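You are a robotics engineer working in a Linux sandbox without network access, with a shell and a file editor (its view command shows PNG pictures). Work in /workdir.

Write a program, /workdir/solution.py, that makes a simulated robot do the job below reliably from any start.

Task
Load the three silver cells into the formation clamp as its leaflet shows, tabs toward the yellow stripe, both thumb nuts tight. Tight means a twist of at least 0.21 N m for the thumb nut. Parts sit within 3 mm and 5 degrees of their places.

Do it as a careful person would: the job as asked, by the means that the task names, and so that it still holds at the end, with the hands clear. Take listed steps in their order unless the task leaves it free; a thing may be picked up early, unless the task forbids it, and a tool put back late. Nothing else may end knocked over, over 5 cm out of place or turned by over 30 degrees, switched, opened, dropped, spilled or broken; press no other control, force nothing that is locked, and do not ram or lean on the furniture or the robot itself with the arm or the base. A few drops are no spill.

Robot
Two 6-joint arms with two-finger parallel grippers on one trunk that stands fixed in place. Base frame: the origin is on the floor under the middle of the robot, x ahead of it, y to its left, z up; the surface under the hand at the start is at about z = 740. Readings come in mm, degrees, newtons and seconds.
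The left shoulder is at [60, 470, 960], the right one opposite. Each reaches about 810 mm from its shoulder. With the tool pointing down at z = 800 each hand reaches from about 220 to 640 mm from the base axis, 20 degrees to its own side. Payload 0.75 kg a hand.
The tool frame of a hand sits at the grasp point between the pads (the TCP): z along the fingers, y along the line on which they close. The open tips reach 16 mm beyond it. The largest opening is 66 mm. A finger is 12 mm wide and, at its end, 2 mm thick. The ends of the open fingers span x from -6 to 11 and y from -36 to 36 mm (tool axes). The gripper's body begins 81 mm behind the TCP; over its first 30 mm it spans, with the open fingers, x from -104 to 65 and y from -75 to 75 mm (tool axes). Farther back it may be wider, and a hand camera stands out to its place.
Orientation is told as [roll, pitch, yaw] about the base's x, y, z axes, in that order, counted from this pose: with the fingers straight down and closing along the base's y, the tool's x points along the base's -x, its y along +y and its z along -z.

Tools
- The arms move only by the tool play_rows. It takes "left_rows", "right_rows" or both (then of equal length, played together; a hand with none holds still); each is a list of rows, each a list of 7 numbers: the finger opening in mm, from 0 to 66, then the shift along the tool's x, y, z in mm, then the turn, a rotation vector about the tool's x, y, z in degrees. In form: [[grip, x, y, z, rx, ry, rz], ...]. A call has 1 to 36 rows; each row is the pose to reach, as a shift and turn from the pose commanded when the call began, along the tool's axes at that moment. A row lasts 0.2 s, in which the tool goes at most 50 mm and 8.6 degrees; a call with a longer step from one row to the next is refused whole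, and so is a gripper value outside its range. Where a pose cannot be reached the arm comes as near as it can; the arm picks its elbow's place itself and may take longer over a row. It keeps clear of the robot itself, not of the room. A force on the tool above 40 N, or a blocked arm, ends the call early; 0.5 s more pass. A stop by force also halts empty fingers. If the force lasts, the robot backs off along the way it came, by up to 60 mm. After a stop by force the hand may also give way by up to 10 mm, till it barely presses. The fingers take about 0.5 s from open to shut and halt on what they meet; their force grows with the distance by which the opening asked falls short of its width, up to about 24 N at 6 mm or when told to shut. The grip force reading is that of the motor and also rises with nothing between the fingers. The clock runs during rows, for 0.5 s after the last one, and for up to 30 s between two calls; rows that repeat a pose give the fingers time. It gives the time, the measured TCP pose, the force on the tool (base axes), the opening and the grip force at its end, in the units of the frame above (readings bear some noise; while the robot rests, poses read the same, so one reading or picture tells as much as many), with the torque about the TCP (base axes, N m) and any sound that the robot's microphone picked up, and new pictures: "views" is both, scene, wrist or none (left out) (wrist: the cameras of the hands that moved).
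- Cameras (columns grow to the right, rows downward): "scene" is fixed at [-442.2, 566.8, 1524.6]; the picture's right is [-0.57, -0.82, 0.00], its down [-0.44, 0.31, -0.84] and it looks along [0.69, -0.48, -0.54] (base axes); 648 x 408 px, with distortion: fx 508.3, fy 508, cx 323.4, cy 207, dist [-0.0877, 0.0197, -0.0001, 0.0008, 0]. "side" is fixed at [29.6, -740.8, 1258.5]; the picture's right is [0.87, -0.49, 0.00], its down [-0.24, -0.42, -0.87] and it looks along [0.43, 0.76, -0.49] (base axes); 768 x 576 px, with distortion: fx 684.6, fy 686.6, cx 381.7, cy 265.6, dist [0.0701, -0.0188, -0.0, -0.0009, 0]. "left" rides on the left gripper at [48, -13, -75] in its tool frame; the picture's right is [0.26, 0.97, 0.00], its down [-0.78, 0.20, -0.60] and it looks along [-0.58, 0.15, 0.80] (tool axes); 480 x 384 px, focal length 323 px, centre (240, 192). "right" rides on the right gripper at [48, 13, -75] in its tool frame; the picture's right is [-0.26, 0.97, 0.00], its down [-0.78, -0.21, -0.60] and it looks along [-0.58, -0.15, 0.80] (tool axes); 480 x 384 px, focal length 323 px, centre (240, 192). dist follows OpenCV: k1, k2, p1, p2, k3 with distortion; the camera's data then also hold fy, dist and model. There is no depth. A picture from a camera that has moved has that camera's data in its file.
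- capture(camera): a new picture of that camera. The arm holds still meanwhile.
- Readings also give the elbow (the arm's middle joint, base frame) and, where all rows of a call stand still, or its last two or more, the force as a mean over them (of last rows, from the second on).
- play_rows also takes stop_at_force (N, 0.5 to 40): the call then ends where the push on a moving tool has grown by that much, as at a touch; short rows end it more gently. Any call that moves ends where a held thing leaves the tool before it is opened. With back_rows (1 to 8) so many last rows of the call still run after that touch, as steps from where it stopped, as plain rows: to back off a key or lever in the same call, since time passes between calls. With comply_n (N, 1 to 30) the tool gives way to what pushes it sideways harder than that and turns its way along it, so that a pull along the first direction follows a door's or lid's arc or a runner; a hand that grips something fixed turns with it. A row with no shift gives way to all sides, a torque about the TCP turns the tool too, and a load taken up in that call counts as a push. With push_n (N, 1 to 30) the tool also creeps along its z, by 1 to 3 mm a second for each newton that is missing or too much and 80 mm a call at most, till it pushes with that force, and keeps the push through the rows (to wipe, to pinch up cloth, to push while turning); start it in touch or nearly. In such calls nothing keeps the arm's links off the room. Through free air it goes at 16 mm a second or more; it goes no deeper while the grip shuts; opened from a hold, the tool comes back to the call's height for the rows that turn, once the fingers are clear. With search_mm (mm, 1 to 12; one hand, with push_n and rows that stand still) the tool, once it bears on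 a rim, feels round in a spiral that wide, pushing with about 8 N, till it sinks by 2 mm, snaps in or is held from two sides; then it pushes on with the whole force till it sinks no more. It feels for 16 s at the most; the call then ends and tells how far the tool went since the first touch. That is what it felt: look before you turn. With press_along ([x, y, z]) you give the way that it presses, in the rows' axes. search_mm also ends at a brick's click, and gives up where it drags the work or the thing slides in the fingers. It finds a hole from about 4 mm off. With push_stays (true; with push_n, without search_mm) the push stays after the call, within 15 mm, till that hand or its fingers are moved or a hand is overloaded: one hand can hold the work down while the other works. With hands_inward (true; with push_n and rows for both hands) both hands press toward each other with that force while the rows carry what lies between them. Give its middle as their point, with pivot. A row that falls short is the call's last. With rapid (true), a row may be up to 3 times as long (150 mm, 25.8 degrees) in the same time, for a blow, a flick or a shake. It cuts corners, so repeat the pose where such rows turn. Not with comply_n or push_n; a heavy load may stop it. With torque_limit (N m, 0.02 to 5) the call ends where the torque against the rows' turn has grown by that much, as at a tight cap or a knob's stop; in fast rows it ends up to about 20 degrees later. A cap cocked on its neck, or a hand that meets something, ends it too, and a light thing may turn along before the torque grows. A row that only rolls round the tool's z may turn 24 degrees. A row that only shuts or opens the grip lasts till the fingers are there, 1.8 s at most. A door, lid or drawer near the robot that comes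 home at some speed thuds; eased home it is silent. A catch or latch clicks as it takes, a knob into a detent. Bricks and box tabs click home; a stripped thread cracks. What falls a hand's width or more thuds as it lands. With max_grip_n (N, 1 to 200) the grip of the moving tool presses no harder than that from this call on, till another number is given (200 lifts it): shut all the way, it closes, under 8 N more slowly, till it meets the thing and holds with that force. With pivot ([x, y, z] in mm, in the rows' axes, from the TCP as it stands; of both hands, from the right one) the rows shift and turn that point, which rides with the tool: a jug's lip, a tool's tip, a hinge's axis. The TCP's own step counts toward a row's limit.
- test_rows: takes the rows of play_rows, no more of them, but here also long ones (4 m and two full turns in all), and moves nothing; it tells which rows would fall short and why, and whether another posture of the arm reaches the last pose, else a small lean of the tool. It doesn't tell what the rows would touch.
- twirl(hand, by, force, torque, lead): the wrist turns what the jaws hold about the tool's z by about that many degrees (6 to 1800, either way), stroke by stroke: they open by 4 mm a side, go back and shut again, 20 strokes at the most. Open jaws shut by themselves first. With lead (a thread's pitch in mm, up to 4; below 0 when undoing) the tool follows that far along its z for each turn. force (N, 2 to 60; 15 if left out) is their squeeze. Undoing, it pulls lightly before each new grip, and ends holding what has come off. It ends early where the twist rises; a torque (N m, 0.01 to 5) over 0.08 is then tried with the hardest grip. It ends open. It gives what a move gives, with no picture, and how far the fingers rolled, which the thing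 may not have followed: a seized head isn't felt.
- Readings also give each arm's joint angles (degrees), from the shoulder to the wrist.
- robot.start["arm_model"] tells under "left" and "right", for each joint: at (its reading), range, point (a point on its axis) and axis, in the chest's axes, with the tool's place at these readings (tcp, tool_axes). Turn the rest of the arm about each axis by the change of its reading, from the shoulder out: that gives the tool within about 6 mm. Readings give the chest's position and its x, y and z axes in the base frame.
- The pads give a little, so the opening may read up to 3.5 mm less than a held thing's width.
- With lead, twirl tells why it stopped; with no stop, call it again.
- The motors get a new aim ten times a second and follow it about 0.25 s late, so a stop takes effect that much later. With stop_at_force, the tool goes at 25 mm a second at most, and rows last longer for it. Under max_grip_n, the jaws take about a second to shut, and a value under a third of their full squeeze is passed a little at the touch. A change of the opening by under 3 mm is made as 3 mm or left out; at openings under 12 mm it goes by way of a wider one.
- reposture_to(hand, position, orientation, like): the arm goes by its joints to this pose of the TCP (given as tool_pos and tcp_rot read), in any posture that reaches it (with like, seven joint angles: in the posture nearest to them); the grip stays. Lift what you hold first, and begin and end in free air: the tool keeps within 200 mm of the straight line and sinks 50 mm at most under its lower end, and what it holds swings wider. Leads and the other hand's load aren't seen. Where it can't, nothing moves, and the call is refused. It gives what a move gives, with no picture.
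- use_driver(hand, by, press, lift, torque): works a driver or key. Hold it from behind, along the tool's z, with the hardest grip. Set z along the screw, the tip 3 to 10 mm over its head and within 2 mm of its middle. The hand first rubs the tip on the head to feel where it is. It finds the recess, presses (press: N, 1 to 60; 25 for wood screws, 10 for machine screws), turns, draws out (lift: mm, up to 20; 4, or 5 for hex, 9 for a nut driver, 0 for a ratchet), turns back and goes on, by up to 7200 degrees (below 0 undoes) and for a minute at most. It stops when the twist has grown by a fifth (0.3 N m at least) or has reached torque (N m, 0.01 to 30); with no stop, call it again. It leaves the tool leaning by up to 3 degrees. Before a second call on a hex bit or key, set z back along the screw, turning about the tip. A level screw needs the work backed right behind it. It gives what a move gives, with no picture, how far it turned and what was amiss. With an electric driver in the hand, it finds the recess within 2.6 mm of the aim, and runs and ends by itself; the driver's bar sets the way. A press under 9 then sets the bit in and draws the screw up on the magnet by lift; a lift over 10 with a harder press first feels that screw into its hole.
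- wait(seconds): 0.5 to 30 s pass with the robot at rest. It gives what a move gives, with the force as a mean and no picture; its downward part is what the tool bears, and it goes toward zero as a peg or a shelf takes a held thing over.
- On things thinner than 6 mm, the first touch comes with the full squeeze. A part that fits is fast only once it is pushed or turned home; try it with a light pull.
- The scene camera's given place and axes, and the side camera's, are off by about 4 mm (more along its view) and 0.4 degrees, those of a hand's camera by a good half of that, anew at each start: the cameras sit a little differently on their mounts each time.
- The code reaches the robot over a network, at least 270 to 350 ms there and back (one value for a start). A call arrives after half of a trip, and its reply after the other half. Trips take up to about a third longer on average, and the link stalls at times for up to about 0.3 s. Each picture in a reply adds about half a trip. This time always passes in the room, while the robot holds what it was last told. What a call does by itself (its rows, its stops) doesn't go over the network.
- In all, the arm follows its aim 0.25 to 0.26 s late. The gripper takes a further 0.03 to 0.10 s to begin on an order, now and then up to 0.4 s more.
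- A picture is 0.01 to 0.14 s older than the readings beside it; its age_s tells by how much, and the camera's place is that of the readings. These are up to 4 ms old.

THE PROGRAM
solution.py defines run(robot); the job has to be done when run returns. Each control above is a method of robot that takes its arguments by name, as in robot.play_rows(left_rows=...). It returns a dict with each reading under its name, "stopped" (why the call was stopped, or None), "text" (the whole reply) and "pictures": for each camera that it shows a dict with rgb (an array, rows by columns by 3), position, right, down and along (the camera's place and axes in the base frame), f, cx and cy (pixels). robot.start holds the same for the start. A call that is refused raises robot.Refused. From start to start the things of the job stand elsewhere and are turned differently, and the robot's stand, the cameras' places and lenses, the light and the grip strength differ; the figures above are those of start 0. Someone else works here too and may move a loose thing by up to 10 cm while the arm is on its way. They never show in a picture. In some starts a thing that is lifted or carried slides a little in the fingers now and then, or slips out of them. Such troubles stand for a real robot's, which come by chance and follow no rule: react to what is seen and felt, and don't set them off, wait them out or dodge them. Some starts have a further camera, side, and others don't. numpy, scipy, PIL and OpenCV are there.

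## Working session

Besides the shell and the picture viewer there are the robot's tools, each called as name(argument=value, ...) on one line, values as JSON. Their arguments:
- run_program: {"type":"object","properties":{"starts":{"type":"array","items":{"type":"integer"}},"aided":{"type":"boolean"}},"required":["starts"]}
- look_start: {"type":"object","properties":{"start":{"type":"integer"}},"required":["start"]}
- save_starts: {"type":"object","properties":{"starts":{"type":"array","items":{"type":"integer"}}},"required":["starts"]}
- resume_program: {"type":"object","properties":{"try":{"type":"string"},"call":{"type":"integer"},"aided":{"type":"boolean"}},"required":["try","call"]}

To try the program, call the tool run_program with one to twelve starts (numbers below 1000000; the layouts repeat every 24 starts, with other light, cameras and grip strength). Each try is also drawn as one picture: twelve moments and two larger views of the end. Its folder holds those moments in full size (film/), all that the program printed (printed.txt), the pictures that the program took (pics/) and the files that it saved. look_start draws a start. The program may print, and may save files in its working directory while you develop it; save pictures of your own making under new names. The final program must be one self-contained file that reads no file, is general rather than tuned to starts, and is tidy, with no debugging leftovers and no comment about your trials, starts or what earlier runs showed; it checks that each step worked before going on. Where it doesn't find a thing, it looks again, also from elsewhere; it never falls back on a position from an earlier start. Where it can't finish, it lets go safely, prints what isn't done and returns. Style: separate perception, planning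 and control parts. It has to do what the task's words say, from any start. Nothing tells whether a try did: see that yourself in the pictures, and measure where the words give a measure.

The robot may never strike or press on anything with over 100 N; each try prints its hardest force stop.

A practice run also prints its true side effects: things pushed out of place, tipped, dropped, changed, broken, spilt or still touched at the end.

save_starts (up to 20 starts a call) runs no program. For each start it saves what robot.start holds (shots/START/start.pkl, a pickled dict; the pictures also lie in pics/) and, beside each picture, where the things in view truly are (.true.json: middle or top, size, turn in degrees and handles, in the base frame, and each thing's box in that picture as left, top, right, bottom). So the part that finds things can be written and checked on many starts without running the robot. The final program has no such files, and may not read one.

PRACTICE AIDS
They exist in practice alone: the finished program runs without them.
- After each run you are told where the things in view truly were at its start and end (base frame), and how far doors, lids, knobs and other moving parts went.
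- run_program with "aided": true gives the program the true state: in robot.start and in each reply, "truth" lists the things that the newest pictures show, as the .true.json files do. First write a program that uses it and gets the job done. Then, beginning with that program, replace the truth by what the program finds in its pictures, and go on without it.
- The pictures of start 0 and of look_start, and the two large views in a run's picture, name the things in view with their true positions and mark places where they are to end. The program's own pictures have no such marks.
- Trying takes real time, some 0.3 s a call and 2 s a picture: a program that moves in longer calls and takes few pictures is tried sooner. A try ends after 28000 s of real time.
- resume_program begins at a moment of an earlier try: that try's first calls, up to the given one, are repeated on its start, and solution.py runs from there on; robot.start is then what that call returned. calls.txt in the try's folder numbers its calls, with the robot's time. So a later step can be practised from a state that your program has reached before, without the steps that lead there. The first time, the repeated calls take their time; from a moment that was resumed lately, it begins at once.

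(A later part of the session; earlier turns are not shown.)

```bash
cd /workdir && cat src/c_vision.py src/c_xsearch.py
```

```text
# ======================================================================
# Perception: pictures, edges and pose fits
# ======================================================================

EDGE_TRUST = {None: 0.5, "steel": 0.5}
MODEL_ERROR = 0.3


def ramp(values, zero, one):
    return np.clip((values - zero) / (one - zero), 0, 1)


def widened(mask, radius):
    disc = cv2.getStructuringElement(cv2.MORPH_ELLIPSE, (2 * radius + 1,) * 2)
    return cv2.dilate(mask.astype(np.uint8), disc) > 0


def sample(image, places):
    places = places.astype(np.float32)
    return cv2.remap(image.astype(np.float32, copy=False), places[..., 0], places[..., 1],
                     cv2.INTER_LINEAR, borderMode=cv2.BORDER_REPLICATE)


class View:
    """One picture of a hand camera, with its colours told relative to the kit board's."""

    def __init__(self, picture, camera, board_colour, covered):
        self.rgb = picture["rgb"].astype(np.float32)
        self.focal = picture["f"]
        self.centre = np.array([picture["cx"], picture["cy"]]) - 0.5
        self.camera, self.covered = camera, covered
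        logs = np.log(cv2.GaussianBlur(self.rgb, (0, 0), 0.7) + 6) - np.log(board_colour + 6)
        self.red, self.blue = logs[..., 0] - logs[..., 1], logs[..., 2] - logs[..., 1]
        self.light = logs.max(2)
        self.paints = {}

    def paint(self, name):
        """For each pixel, how well it agrees with a paint: 0 or less for no, 1 or more for yes."""
        if name not in self.paints:
            self.paints[name] = self.match_paint(name).astype(np.float32)
        return self.paints[name]

    def match_paint(self, name):
        red, blue, light = self.red, self.blue, self.light
        lit = ramp(light, -2.0, -1.5)
        if name == "orange":
            return ramp(red, 0.08, 0.36) * ramp(blue + 1.6 * red, -0.25, 0.0)
        if name == "blue":
            return ramp(blue - red, 0.85, 1.15) * lit
        if name == "yellow":
            return ramp(blue, -0.15, -0.6) * ramp(blue + 1.6 * red, 0.0, -0.25)
        if name == "black":
            return np.clip(0.3 - light, 0, 2.5) / 0.9 * ramp(np.hypot(red, blue), 0.5, 0.3) - 0.7
        warmth = cv2.GaussianBlur(red - blue, (0, 0), 0.8)
        if name == "steel":
            return np.clip(0.05 - warmth, 0, 0.2) / 0.09 * ramp(warmth, -0.45, -0.3) * lit - 0.85
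        return ramp(warmth, -0.55, -0.15) * ramp(warmth, 0.5, 0.25) * lit

    def project(self, points):
        local = apply(inverse(self.camera), points)
        return local[..., :2] / np.maximum(local[..., 2:], 1.0) * self.focal + self.centre

    def rays(self, pixels):
        slopes = (pixels - self.centre) / self.focal
        return np.concatenate([slopes, np.ones_like(slopes[..., :1])], -1) @ self.camera[:3, :3].T

    def on_plane(self, pixels, height):
        rays, eye = self.rays(pixels), self.camera[:3, 3]
        return eye + rays * (height - eye[2]) / np.minimum(rays[..., 2:], -0.05)

    def shows(self, pixels, border=3):
        """Which pixels lie in the picture and clear of the fingers."""
        size = np.array(self.covered.shape[::-1])
        index = np.clip(np.round(pixels), 0, size - 1).astype(int)
        inside = ((pixels >= border) & (pixels <= size - 1 - border)).all(-1)
        return inside & ~self.covered[index[..., 1], index[..., 0]]

    def silhouette(self, things):
        """The pixels that the things take up, the kit board aside."""
        mask = np.zeros(self.covered.shape, np.uint8)
        for thing in things:
            for solid in thing.solids:
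                if solid is BOARD:
                    continue
                low, high = (self.project(apply(thing.pose, np.insert(solid.outline, 2, z, 1)))
                             for z in (solid.low, solid.high))
                low, high = (np.clip(16 * ring, -1e5, 1e5).astype(np.int32) for ring in (low, high))
                sides = np.stack([low, high, np.roll(high, 1, 0), np.roll(low, 1, 0)], 1)
                for polygon in [low, high, *sides]:
                    cv2.fillPoly(mask, [polygon], 1, shift=4)
        return mask > 0


def hidden(points, eye, things, owner=None):
    """Which points the things hide from the eye; the owner is the thing they lie on."""
    out = np.zeros(len(points), bool)
    for thing in things:
        into = inverse(thing.pose)
        local, local_eye = apply(into, points), apply(into, eye)
        for solid in thing.solids:
            out |= solid.hides(local_eye, local, -0.7 if thing is owner else 0.7)
    return out


def edge_offsets(view, pixels, normals, paint, reach):
    """Where, along each normal, the paint ends (px); NaN where it doesn't within reach."""
    steps = np.arange(-reach - 4, reach + 4.1, 0.5)
    across = np.c_[-normals[:, 1], normals[:, 0]]
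    lines = pixels[:, None] + steps[:, None] * normals[:, None]
    strips = [lines + side * across[:, None] for side in (-1, 0, 1)]
    colours = np.mean([sample(view.rgb, strip) for strip in strips], 0)
    change = np.zeros(lines.shape[:2])
    change[:, 1:-1] = np.linalg.norm(colours[:, 2:] - colours[:, :-2], axis=2)
    if paint:
        match = np.mean([sample(view.paint(paint), strip) for strip in strips], 0)
        total = np.cumsum(match, 1)
        drop = (total[:, 7:-9] - total[:, 2:-14] - total[:, 13:-3] + total[:, 8:-8]) / 5
    else:
        drop = change[:, 8:-8] / 30
    clear = view.shows(lines, 0)
    clear = clear[:, 8:-8] & clear[:, 3:-13] & clear[:, 13:-3]
    merit = np.minimum(drop, 1) * clear * np.exp(-0.5 * (steps[8:-8] / reach) ** 2)
    best, rows = merit.argmax(1), np.arange(len(pixels))
    found = (drop[rows, best] > 0.35) & clear[rows, best]
    near = np.arange(-3, 4)
    window = change[rows[:, None], best[:, None] + 8 + near]
    peak = best + 8 + near[(window * np.exp(-0.5 * (near / 3.0) ** 2)).argmax(1)]
    around = change[rows[:, None], peak[:, None] + np.arange(-2, 3)]
    weights = np.maximum(around - 0.5 * around.max(1, keepdims=True), 1e-6)
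    offsets = steps[peak] + 0.5 * (weights @ np.arange(-2, 3)) / weights.sum(1)
    return np.where(found, offsets, np.nan)


def match_edges(view, thing, scenery, reach):
    """The thing's visible edge points, their normals in the picture and where each was found."""
    eye, rows = view.camera[:3, 3], []
    own_eye = apply(inverse(thing.pose), eye)
    close_fit = thing.kind in FACES and reach <= 5 and unit(own_eye)[2] > 0.35
    for solid in [FACES[thing.kind]] if close_fit else thing.solids:
        if solid.edges == "none":
            continue
        local, tangents, outward = solid.visible_edges(own_eye)
        points = apply(thing.pose, local)
        pixels = view.project(points)
        keep = view.shows(pixels) & (apply(inverse(view.camera), points)[:, 2] > 20)
        if keep.any():
            keep[keep] = ~hidden(points[keep], eye, scenery, thing)
        alike = [other for other in scenery if other is not thing and other.solids[0].paint == solid.paint]
        if keep.any() and solid.paint in ("orange", "yellow"):
            keep[keep] = ~hidden(eye + 4 * (points[keep] - eye), eye, alike)
        if not keep.any():
            continue
        local, pixels = local[keep], pixels[keep]
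        heading = view.project(apply(thing.pose, local + tangents[keep])) - pixels
        normals = unit(np.c_[heading[:, 1], -heading[:, 0]])
        away = view.project(apply(thing.pose, local + outward[keep])) - pixels
        normals *= np.sign((normals * away).sum(1))[:, None]
        offsets = edge_offsets(view, pixels, normals, solid.paint, reach)
        weight = np.clip(np.linalg.norm(heading, axis=1), 0.2, 1.0) * EDGE_TRUST.get(solid.paint, 1)
        targets = (normals * pixels).sum(1) + offsets
        thing.expected += len(local)
        rows.append(np.c_[local, normals, targets, weight][np.isfinite(offsets)])
    return np.vstack(rows) if rows else np.zeros((0, 7))


def edge_equations(view, thing, matches):
    """Misfits in px, and their slopes against a nudge of the thing and of the camera."""
    points, normals = apply(thing.pose, matches[:, :3]), matches[:, 3:5]
    local = apply(inverse(view.camera), points)
    slopes = local[:, :2] / local[:, 2:]
    misfit = (normals * (slopes * view.focal + view.centre)).sum(1) - matches[:, 5]
    pull = np.c_[normals, -(normals * slopes).sum(1)] * view.focal / local[:, 2:]
    pull = pull @ view.camera[:3, :3].T
    by_thing = np.c_[pull, np.cross(points - thing.pose[:3, 3], pull)]
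    by_camera = -np.c_[pull, np.cross(points - view.camera[:3, 3], pull)]
    return misfit, by_thing, by_camera


def fit_poses(views, things, scenery, camera_firmness=None, reaches=(8, 4, 2.5)):
    """Moves the things, as far as their firmness allows, onto the edges in the views.

    With a camera_firmness, the camera of the only view moves too. Returns the covariance of
    the camera's pose followed by those of the things.
    """
    def frames():
        return [views[0].camera] + [thing.pose for thing in things]

    priors = frames()
    firmness = [camera_firmness] + [thing.firmness for thing in things]
    for reach in reaches:
        for thing in things:
            thing.expected = 0
        matches = [(view, n, match_edges(view, thing, scenery, reach))
                   for view in views for n, thing in enumerate(things, 1)]
        for tolerance in (reach, 0.6 * reach, 0.4 * reach):
            normal, gradient = np.zeros((6 * len(priors),) * 2), np.zeros(6 * len(priors))
            for n, (frame, firm) in enumerate(zip(frames(), firmness)):
                block = slice(6 * n, 6 * n + 6)
                normal[block, block] = information(1e-4, 1e-4) if firm is None else firm
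                gradient[block] = normal[block, block] @ difference(frame, priors[n])
            for thing in things:
                thing.matched = 0
            for view, n, match in matches:
                misfit, by_thing, by_camera = edge_equations(view, things[n - 1], match)
                blur = np.hypot(1, MODEL_ERROR * np.linalg.norm(by_thing[:, :3], axis=1))
                weight = match[:, 6] / (blur * (1 + (misfit / (tolerance * blur)) ** 2)) ** 2
                slopes, index = np.c_[by_camera, by_thing], np.r_[0:6, 6 * n:6 * n + 6]
                normal[np.ix_(index, index)] += slopes.T @ (slopes * weight[:, None])
                gradient[index] += slopes.T @ (misfit * weight)
                things[n - 1].matched += int((np.abs(misfit) < 1.25 * blur).sum())
            step = -np.linalg.solve(normal, gradient).reshape(-1, 6)
            if camera_firmness is not None:
                views[0].camera = nudged(views[0].camera, step[0])
            for thing, move in zip(things, step[1:]):
                if thing.firmness is not None:
                    thing.pose = nudged(thing.pose, move)
    covariance = np.linalg.inv(normal)
    return [covariance[n:n + 6, n:n + 6] for n in range(0, len(normal), 6)]


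def board_colour(picture):
    """The kit board's colour in a picture that shows much of it."""
    rgb = cv2.blur(picture["rgb"], (5, 5)).reshape(-1, 3).astype(float)
    logs = np.log(rgb + 6)
    tint = np.c_[logs[:, 0] - logs[:, 1], logs[:, 2] - logs[:, 1]]
    chosen = (np.abs(tint - (0.05, -0.1)).max(1) < 0.2) & (rgb[:, 1] > 70)
    for radius in (0.08, 0.05, 0.03, 0.03):
        if not chosen.any():
            return None
        middle = np.median(tint[chosen], 0)
        chosen = (np.linalg.norm(tint - middle, axis=1) < radius) & (rgb[:, 1] > 70)
    return np.median(rgb[chosen], 0) if chosen.mean() > 0.02 else None


def finger_cover(picture, mount, opening, margin=4):
    """The pixels that the fingers take up."""
    cover = np.zeros(picture["rgb"].shape[:2], np.uint8)
    for side in (-1, 1):
        local = apply(inverse(mount), finger_corners(opening, side)[1:])
        pixels = local[..., :2] / np.maximum(local[..., 2:], 2) * picture["f"]
        pixels += (picture["cx"], picture["cy"])
        for pair in zip(pixels, pixels[1:]):
            cv2.fillConvexPoly(cover, cv2.convexHull(np.vstack(pair).astype(np.int32)), 1)
    return widened(cover, margin)


def mount_from_fingers(shots, mount, colour):
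    """The camera's place on the hand, from the fingers' outlines in (picture, opening) pairs."""
    views = [View(picture, mount, colour, np.zeros(picture["rgb"].shape[:2], bool))
             for picture, _ in shots]
    shift = np.zeros(3)
    for reach in (20, 14, 8, 4, 2.5):
        slopes, misfits = [], []
        for view, (_, opening), side in ((v, s, side) for v, s in zip(views, shots) for side in (-1, 1)):
            view.camera = pose(shift) @ mount
            inside = view.project(np.array([0, side * (opening / 2 + 4), -5]))
            for start, end in (FINGER_EDGES + (0, opening / 2, 0)) * (1, side, 1):
                points = start + np.linspace(0.12, 0.88, 14)[:, None] * (end - start)
                pixels = view.project(points)
                normal = unit((pixels[-1] - pixels[0])[::-1] * (1, -1))
                normals = np.tile(normal * np.sign(normal @ (pixels[0] - inside)), (14, 1))
                offsets = edge_offsets(view, pixels, normals, "black", reach)
                rows = np.c_[points, normals, (normals * pixels).sum(1) + offsets]
                misfit, _, by_camera = edge_equations(view, Thing("", np.eye(4)),
                                                      rows[np.isfinite(offsets)])
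                slopes.append(by_camera[:, :3])
                misfits.append(misfit)
        slopes, misfits, step = np.vstack(slopes), np.hstack(misfits), np.zeros(3)
        for tolerance in (reach, 0.5 * reach, 0.3 * reach):
            weighted = slopes.T / (1 + ((misfits + slopes @ step) / tolerance) ** 2) ** 2
            step = -np.linalg.solve(weighted @ slopes + np.eye(3), weighted @ misfits + shift)
        shift += step
    return pose(shift) @ mount


# ======================================================================
# Perception: finding things whose place is not known
# ======================================================================

FLAT = information((12, 12, 0.3), (0.3, 0.3, 20))
ROUGH = information((12, 12, 4), (0.3, 0.3, 20))
ASKEW = information((12, 12, 1.5), (6, 6, 20))


def plan_evidence(views, paint, grid, known):
    """Seen from above, for or against a paint at each grid point: from -1 to 1, 0 if unseen."""
    total, weights = 0, 1e-12
    for view in views:
        pixels = view.project(grid)
        weight = view.shows(pixels) * (sample(view.silhouette(known), pixels) < 0.5)
        weight = weight / np.sum((grid - view.camera[:3, 3]) ** 2, -1)
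        total = total + weight * (2 * np.clip(sample(view.paint(paint), pixels), 0, 1) - 1)
        weights = weights + weight
    return (total / weights).astype(np.float32)


def stencil(solid, yaw, grain):
    """A filter that answers 1 to a solid's outline filled with its paint and ringed by others."""
    reach = int((np.linalg.norm(solid.outline, axis=1).max() + 10) / grain)
    offsets = (np.indices((2 * reach + 1,) * 2).transpose(1, 2, 0) - reach) * grain
    depth = solid.depth_at(offsets @ turn(UP, yaw)[:2, :2])
    inside, ring = depth > 0, (depth < -2) & (depth > -10)
    return ((inside / inside.sum() - ring / ring.sum()) / 2).astype(np.float32)


def best_outline(views, solids, grid, known):
    """The score and flat pose of the best match of some solids' outlines on a grid."""
    grain = grid[1, 0, 0] - grid[0, 0, 0]
    evidence = [plan_evidence(views, solid.paint, grid + solid.high * UP, known) for solid in solids]
    best = (-np.inf, None)
    for yaw in range(0, 360, 5):
        score = np.mean([cv2.filter2D(plan, -1, stencil(solid, yaw, grain), borderType=cv2.BORDER_CONSTANT)
                         for plan, solid in zip(evidence, solids)], 0)
        if score.max() > best[0]:
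            best = score.max(), flat_pose(*grid[np.unravel_index(score.argmax(), score.shape)], yaw)
    return best


def overlap(views, thing, known):
    """How well a part's silhouettes and the patches of its paint there cover each other."""
    common = either = 0
    for view in views:
        shape = view.silhouette([thing])
        clear = widened(shape, 4) & ~view.covered & ~view.silhouette(known)
        painted = widened(view.paint(thing.solids[0].paint) > 0.5, 2)
        painted = ~widened(~painted, 2)
        common += (shape & painted & clear).sum()
        either += ((shape | painted) & clear).sum()
    return common / (either + 30)


def best_fit(views, guesses, known, relief):
    """Of (kind, level pose) guesses, the part that fits the views best, with its score."""
    fitted = []
    for kind, frame in guesses:
        thing = Thing(kind, relief.laid(kind, frame), ROUGH)
        fit_poses(views, [thing], known + [thing], reaches=(12, 6))
        level = thing.pose
        options = [(relief.laid(kind, level), FLAT)]
        tipped = relief.settled(kind, level)
        if gap(tipped, level)[1] > 3:
            options.append((tipped, ASKEW))
        for start, firmness in options:
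            thing = Thing(kind, start, firmness)
            thing.firmness = np.linalg.inv(fit_poses(views, [thing], known + [thing], reaches=(6, 4, 2.5))[1])
            fitted.append(((overlap(views, thing, known) + thing.agreement) / 2, thing))
    return max(fitted, key=lambda pair: pair[0])


def find_flat_part(views, kind, known, relief):
    """A carrier, cell, plate or bar that is not among the known things, or None."""
    grid = Relief.grid(0)[50:290, 110:590]
    score, frame = best_outline(views, SHAPES[kind][:1], grid, known)
    if score < 0.3:
        return None
    score, thing = best_fit(views, [(kind, frame)], known, relief)
    return thing if score > 0.5 else None


def yellow_spots(views, known):
    """Where yellow patches of the size of a spring or nut lie, the most often seen first."""
    spots = []
    for view in views:
        mask = (view.paint("yellow") > 0.5) & ~view.covered & ~widened(view.silhouette(known), 2)
        _, _, stats, middles = cv2.connectedComponentsWithStats(widened(mask, 1).astype(np.uint8))
        points = view.on_plane(middles, 5)
        areas = stats[:, 4] * np.sum((points - view.camera[:3, 3]) ** 2, 1) / view.focal ** 2
        spots += list(points[(areas > 180) & (areas < 1400) & (BOARD.depth_at(points) > -110)
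                             & (points[:, 0] < 205)])
    spots, middles = np.reshape(spots, (-1, 3)), []
    while len(spots):
        near = np.linalg.norm(spots[:, None] - spots, axis=2) < 18
        group = near[near.sum(1).argmax()]
        middles.append(spots[group].mean(0))
        spots = spots[~group]
    return middles


def find_round_part(views, spot, kinds, known, relief):
    """The spring or nut, standing or not, that lies at a spot, with its score."""
    attitudes = {"spring": [(0, 0)] + [(yaw, 90) for yaw in range(0, 180, 45)], "nut": [(0, 0), (0, 180)]}
    guesses = [(kind, flat_pose(*spot, yaw) @ pose(axes=turn(X_AXIS, tilt)) @ pose(-KINDS[kind].middle))
               for kind in kinds for yaw, tilt in attitudes[kind]]
    return best_fit([view for view in views if view.shows(view.project(spot))], guesses, known, relief)


def foreign_heights(views, known):
    """Heights to allow for where no view shows the bare table or something known."""
    grid = Relief.grid(TABLE_LEVEL)
    depth = BOARD.depth_at(grid)
    bare = (depth > -6) | (grid[..., 0] < BOARD.outline[:, 0].min())
    for view in views:
        pixels = view.project(grid)
        seen = view.shows(pixels)
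        tint = np.stack([sample(view.red, pixels), sample(view.blue, pixels)], -1)
        rim = seen & (depth < -6) & (depth > -30)
        if rim.sum() > 500:
            bare |= seen & (np.linalg.norm(tint - np.median(tint[rim], 0), axis=-1) < 0.2)
        bare |= seen & (sample(widened(view.silhouette(known), 3), pixels) > 0.5)
    foreign = widened(~widened(bare, 3), 3).astype(np.uint8)
    inward = cv2.distanceTransform(foreign, cv2.DIST_L2, 5) * Relief.GRAIN
    behind = grid[..., 0] > BOARD.outline[:, 0].max() + 50
    return TABLE_LEVEL + np.minimum(1.5 * inward, np.where(behind, 270, 100))
```

```bash
cd /workdir && cat src/d_calibration.py src/e_scene.py src/f_kinematics.py
```

```text
# ======================================================================
# Perception: where a hand truly is
# ======================================================================


def tool_reading(reply, side):
    spin = Rotation.from_euler("xyz", reply[side + "_tcp_rot"], degrees=True).as_matrix()
    return pose(reply[side + "_tool_pos"], spin @ FINGERS_DOWN)


def camera_reading(picture):
    axes = np.array([picture["right"], picture["down"], picture["along"]], float).T
    return pose(picture["position"], orthonormal(axes))


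class Calibration:
    """Kalman filter that takes an arm's readings to the tool's true pose in the kit's frame.

    The state holds six joint offsets, then nudges of the arm's stand, of the hand on the
    wrist, and a remainder that fades as the hand travels.
    """
    REMAINDER = np.r_[[0.6] * 3, np.radians([0.12] * 3)]
    FADING_LENGTH = 120.0

    def __init__(self, kinematics, mount):
        self.kinematics, self.mount = kinematics, mount
        self.restart(np.eye(4))

    def restart(self, stand):
        """Begins anew from a rough pose of the robot's base in the kit's frame."""
        self.stand, self.state, self.last = stand, np.zeros(24), None
        self.covariance = np.diag(np.r_[
            np.radians([0.7, 0.7, 0.9, 2.5, 2, 3]), [35, 35, 7], np.radians([0.7, 0.7, 4]),
            [1] * 3, np.radians([0.7] * 3), self.REMAINDER] ** 2)

    def travel(self, reading):
        """Lets the remainder fade over the way since the last reading."""
        if self.last is not None:
            shift, degrees = gap(reading, self.last)
            keep = np.r_[np.ones(18), np.full(6, np.exp(-(shift + 2 * degrees) / self.FADING_LENGTH))]
            self.state *= keep
            self.covariance *= np.outer(keep, keep)
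            self.covariance[18:, 18:] += np.diag((1 - keep[18:] ** 2) * self.REMAINDER ** 2)
        self.last = reading

    def base(self, state=None):
        """The robot's base, as this arm has it, in the kit's frame."""
        shoulder = self.kinematics.shoulder
        nudge = (self.state if state is None else state)[6:12]
        return self.stand @ nudged(pose(shoulder), nudge) @ pose(-shoulder)

    def true_tool(self, reading, state=None):
        offsets, _, hand, remainder = (self.state if state is None else state).reshape(4, 6)
        arm = self.kinematics
        joints = arm.joints(reading)
        tool = arm.tool(joints + np.degrees(offsets)) @ inverse(arm.tool(joints)) @ reading
        return nudged(self.base(state) @ tool @ nudged(np.eye(4), hand), remainder)

    def joints_for(self, tools):
        """The joint readings at which the tool is truly at those poses."""
        offsets, _, hand, _ = self.state.reshape(4, 6)
        bare = inverse(self.base()) @ tools @ inverse(nudged(np.eye(4), hand))
        return self.kinematics.joints(bare) - np.degrees(offsets)

    def predict_camera(self, reading):
        """The camera's pose, that pose's covariance, and its slopes against the state."""
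        camera = self.true_tool(reading) @ self.mount
        slopes = np.array([difference(self.true_tool(reading, self.state + step) @ self.mount, camera)
                           for step in 1e-5 * np.eye(24)]).T / 1e-5
        spread = slopes @ self.covariance @ slopes.T + np.linalg.inv(information(0.2, 0.04))
        return camera, spread, slopes

    def correct(self, prediction, camera, covariance):
        """Takes in the camera pose that a picture gave when fitted from that prediction."""
        expected, spread, slopes = prediction
        gain = self.covariance @ slopes.T @ np.linalg.inv(spread)
        self.state += gain @ difference(camera, expected)
        self.covariance -= gain @ (spread - covariance) @ gain.T
        self.covariance = (self.covariance + self.covariance.T) / 2


# ======================================================================
# Perception: what is where
# ======================================================================


class Scene:
    """The kit board, the clamp's base and the parts found so far, in the kit's frame."""
    UNREST = np.linalg.inv(information((0.3, 0.3, 0.05), (0.03, 0.03, 0.2)))
    IN_HAND = information((3, 0.8, 2.5), (1.5, 6, 1.5))

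    def __init__(self):
        self.board = Thing("board", np.eye(4))
        self.base = Thing("base", np.eye(4), information((6, 6, 0.1), (0.05, 0.05, 2)))
        self.parts, self.last_seen, self.colours = [], [], {}
        self.ground = Relief([self.board]).heights

    @property
    def things(self):
        return [self.board, self.base] + self.parts

    def relief(self, *without):
        return Relief([thing for thing in self.things[1:] if thing not in without], self.ground)

    def missing(self, kind):
        return KINDS[kind].count - sum(part.kind == kind for part in self.parts)

    @property
    def incomplete(self):
        return any(self.missing(kind) for kind in KINDS)

    def forget(self, parts):
        self.parts = [part for part in self.parts if part not in parts]
        self.last_seen += [part.pose[:3, 3] * (1, 1, 0) for part in parts]

    def view(self, arm, picture, camera):
        cover = finger_cover(picture, arm.calibration.mount, arm.opening)
        return View(picture, camera, self.colours[arm.side], cover)

    def find_kit(self, arm, picture, colour):
        """Starts an arm's calibration from a picture of the kit; tells if it showed the kit."""
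        self.colours[arm.side], calibration = colour, arm.calibration
        view = self.view(arm, picture, arm.reading @ calibration.mount)
        grid = np.insert(np.mgrid[100:900:3, -600:600:3].transpose(1, 2, 0), 2, BOARD_HEIGHT, 2)
        score, frame = best_outline([view], [BASE, STRIPE], grid.astype(float), [])
        calibration.restart(self.base.pose @ inverse(frame))
        prediction = calibration.predict_camera(arm.reading)
        view.camera, base = prediction[0], Thing("base", self.base.pose)
        covariances = fit_poses([view], [base], [base], np.linalg.inv(prediction[1]), (18, 12, 6, 3))
        if score < 0.25 or base.agreement < 0.6 or base.matched < 150:
            return False
        calibration.correct(prediction, view.camera, 4 * covariances[0])
        self.observe(arm, picture)
        return True

    def follow_held(self, arm, view):
        """Finds how the part in the hand lies in it, and masks it out of the view."""
        part, tool = arm.held, view.camera @ inverse(arm.calibration.mount)
        part.pose = tool @ arm.hold
        lever = np.eye(6)
        lever[:3, 3:] = np.cross(apply(tool, PINCH) - part.pose[:3, 3], np.eye(3))
        lever = np.kron(np.eye(2), tool[:3, :3].T) @ lever
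        part.firmness = lever.T @ self.IN_HAND @ lever
        fit_poses([view], [part], self.things, reaches=(14, 7, 4, 2.5))
        arm.hold = inverse(tool) @ part.pose
        view.covered = view.covered | widened(view.silhouette([part]), 3)

    def observe(self, arm, picture):
        """Brings the camera, the arm's calibration and the parts in view into agreement."""
        prediction = arm.calibration.predict_camera(arm.reading)
        camera, spread, _ = prediction
        view = self.view(arm, picture, camera)
        if arm.held is not None:
            self.follow_held(arm, view)
        doubt = np.degrees(np.sqrt(np.trace(spread[3:, 3:])))
        reaches = (26, 18, 12, 6, 3) if doubt > 0.8 else (10, 5, 2.5)
        resting = [thing for thing in self.things[1:] if thing is not arm.held]
        before = [part.pose for part in resting]
        trusted = resting
        for last in (False, True):
            covariances = fit_poses([view], [self.board] + trusted, [self.board] + resting,
                                    np.linalg.inv(spread), reaches)
            agreeing = [part for part in trusted if part.agreement > 0.4 or part.matched < 4]
            if last or len(agreeing) == len(trusted):
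                break
            trusted, view.camera = agreeing, camera
            for part, frame in zip(resting, before):
                part.pose = frame
        for part, covariance in zip(trusted, covariances[2:]):
            if part.matched >= 8:
                part.firmness = np.linalg.inv(covariance + self.UNREST)
        for part in resting:
            if part.placed and (part not in trusted or part.matched < 30):
                part.pose = self.base.pose @ inverse(before[0]) @ part.pose
        arm.calibration.correct(prediction, view.camera, covariances[0])
        arm.read(arm.reply)
        return view

    def discover(self, views):
        """Looks in the views for the parts that are not known yet."""
        for kind in KINDS:
            while self.missing(kind) and not KINDS[kind].round:
                part = find_flat_part(views, kind, self.things, self.relief())
                if part is None:
                    break
                self.parts.append(part)
        kinds = [kind for kind in KINDS if KINDS[kind].round and self.missing(kind)]
        spots = yellow_spots(views, self.things)[:8] if kinds else []
        found = [find_round_part(views, spot, kinds, self.things, self.relief()) for spot in spots]
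        for score, part in sorted(found, key=lambda pair: -pair[0]):
            apart = all(gap(part.pose, other.pose)[0] > 17 for other in self.parts)
            if score > 0.5 and apart and self.missing(part.kind):
                self.parts.append(part)


# ======================================================================
# Planning: the arms' kinematics
# ======================================================================

MOVING_JOINTS = [0, 1, 3, 4, 5, 6]


class Kinematics:
    """Forward and inverse kinematics of one arm with a spherical wrist (angles in degrees)."""

    def __init__(self, start, side):
        model = start["arm_model"][side]
        chest = pose(start["chest position"], orthonormal(np.array(start["chest axes"]).T))
        self.limits = np.array(model["range"])[MOVING_JOINTS]
        self.points = apply(chest, np.array(model["point"])[MOVING_JOINTS])
        self.axes = unit(np.array(model["axis"])[MOVING_JOINTS]) @ chest[:3, :3].T
        self.home = chest @ pose(model["tcp"], orthonormal(np.array(model["tool_axes"]).T))
        self.home, self.axes, self.points = self.chain(-np.array(model["at"])[MOVING_JOINTS])
        self.shoulder, elbow, wrist = self.points[[1, 2, 4]]
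        self.hand_length = np.linalg.norm(self.home[:3, 3] - wrist)
        self.links = np.linalg.norm([elbow - self.shoulder, wrist - elbow], axis=1)
        self.outward = unit(np.cross(self.axes[1], UP))
        self.slopes = [np.arctan2(link @ UP, link @ self.outward)
                       for link in (elbow - self.shoulder, wrist - elbow)]
        roll, bend = self.axes[3], self.axes[4]
        self.wrist_axes = orthonormal(np.array([roll, bend, np.cross(roll, bend)]).T)

    def chain(self, joints):
        """The tool's pose, and each joint's axis and a point on it."""
        moved, axes, points = np.eye(4), [], []
        for axis, point, spin in zip(self.axes, self.points, turn(self.axes, joints)):
            axes.append(moved[:3, :3] @ axis)
            points.append(apply(moved, point))
            moved = moved @ pose(point - spin @ point, spin)
        return moved @ self.home, np.array(axes), np.array(points)

    def tool(self, joints):
        return self.chain(joints)[0]

    def jacobian(self, joints, offset):
        """Nudge of a frame that rides at that offset from the TCP, for a degree of each joint."""
        tool, axes, points = self.chain(joints)
        return np.radians(np.vstack([np.cross(axes, apply(tool, offset) - points).T, axes.T]))

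    def wrist(self, tool):
        return tool[..., :3, 3] - self.hand_length * tool[..., :3, 2]

    def slack(self, joints):
        """How much farther the arm could stretch from these joint angles."""
        bend = np.maximum(np.radians(joints[..., 2]) + self.slopes[0] - self.slopes[1], 0)
        return self.links.sum() * (1 - np.cos(bend / 2))

    def joints(self, tool):
        """Joint angles for poses, elbow up; as stretched as can be where they are too far."""
        wrist = self.wrist(tool) - self.shoulder
        upper, fore = self.links
        span = np.clip(np.linalg.norm(wrist, axis=-1), 1.0, upper + fore - 1e-3)
        heading = np.arctan2(np.cross(self.outward, wrist) @ self.axes[0], wrist @ self.outward)
        rise = np.arctan2(wrist[..., 2], np.hypot(wrist[..., 0], wrist[..., 1]))
        lift = np.arccos(np.clip((upper ** 2 + span ** 2 - fore ** 2) / (2 * upper * span), -1, 1))
        dip = np.arccos(np.clip((fore ** 2 + span ** 2 - upper ** 2) / (2 * fore * span), -1, 1))
        shoulder, forearm = self.slopes[0] - rise - lift, self.slopes[1] - rise + dip
        undone = (rotation(-forearm[..., None] * self.axes[1])
                  @ rotation(-heading[..., None] * self.axes[0]))
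        rest = self.wrist_axes.T @ undone @ tool[..., :3, :3] @ self.home[:3, :3].T @ self.wrist_axes
        sense = np.sign(self.axes[5] @ self.axes[3])
        return np.degrees(np.stack([
            heading, shoulder, forearm - shoulder, np.arctan2(rest[..., 1, 0], -rest[..., 2, 0]),
            np.arccos(np.clip(rest[..., 0, 0], -1, 1)),
            sense * np.arctan2(rest[..., 0, 1], rest[..., 0, 2])], -1))
```

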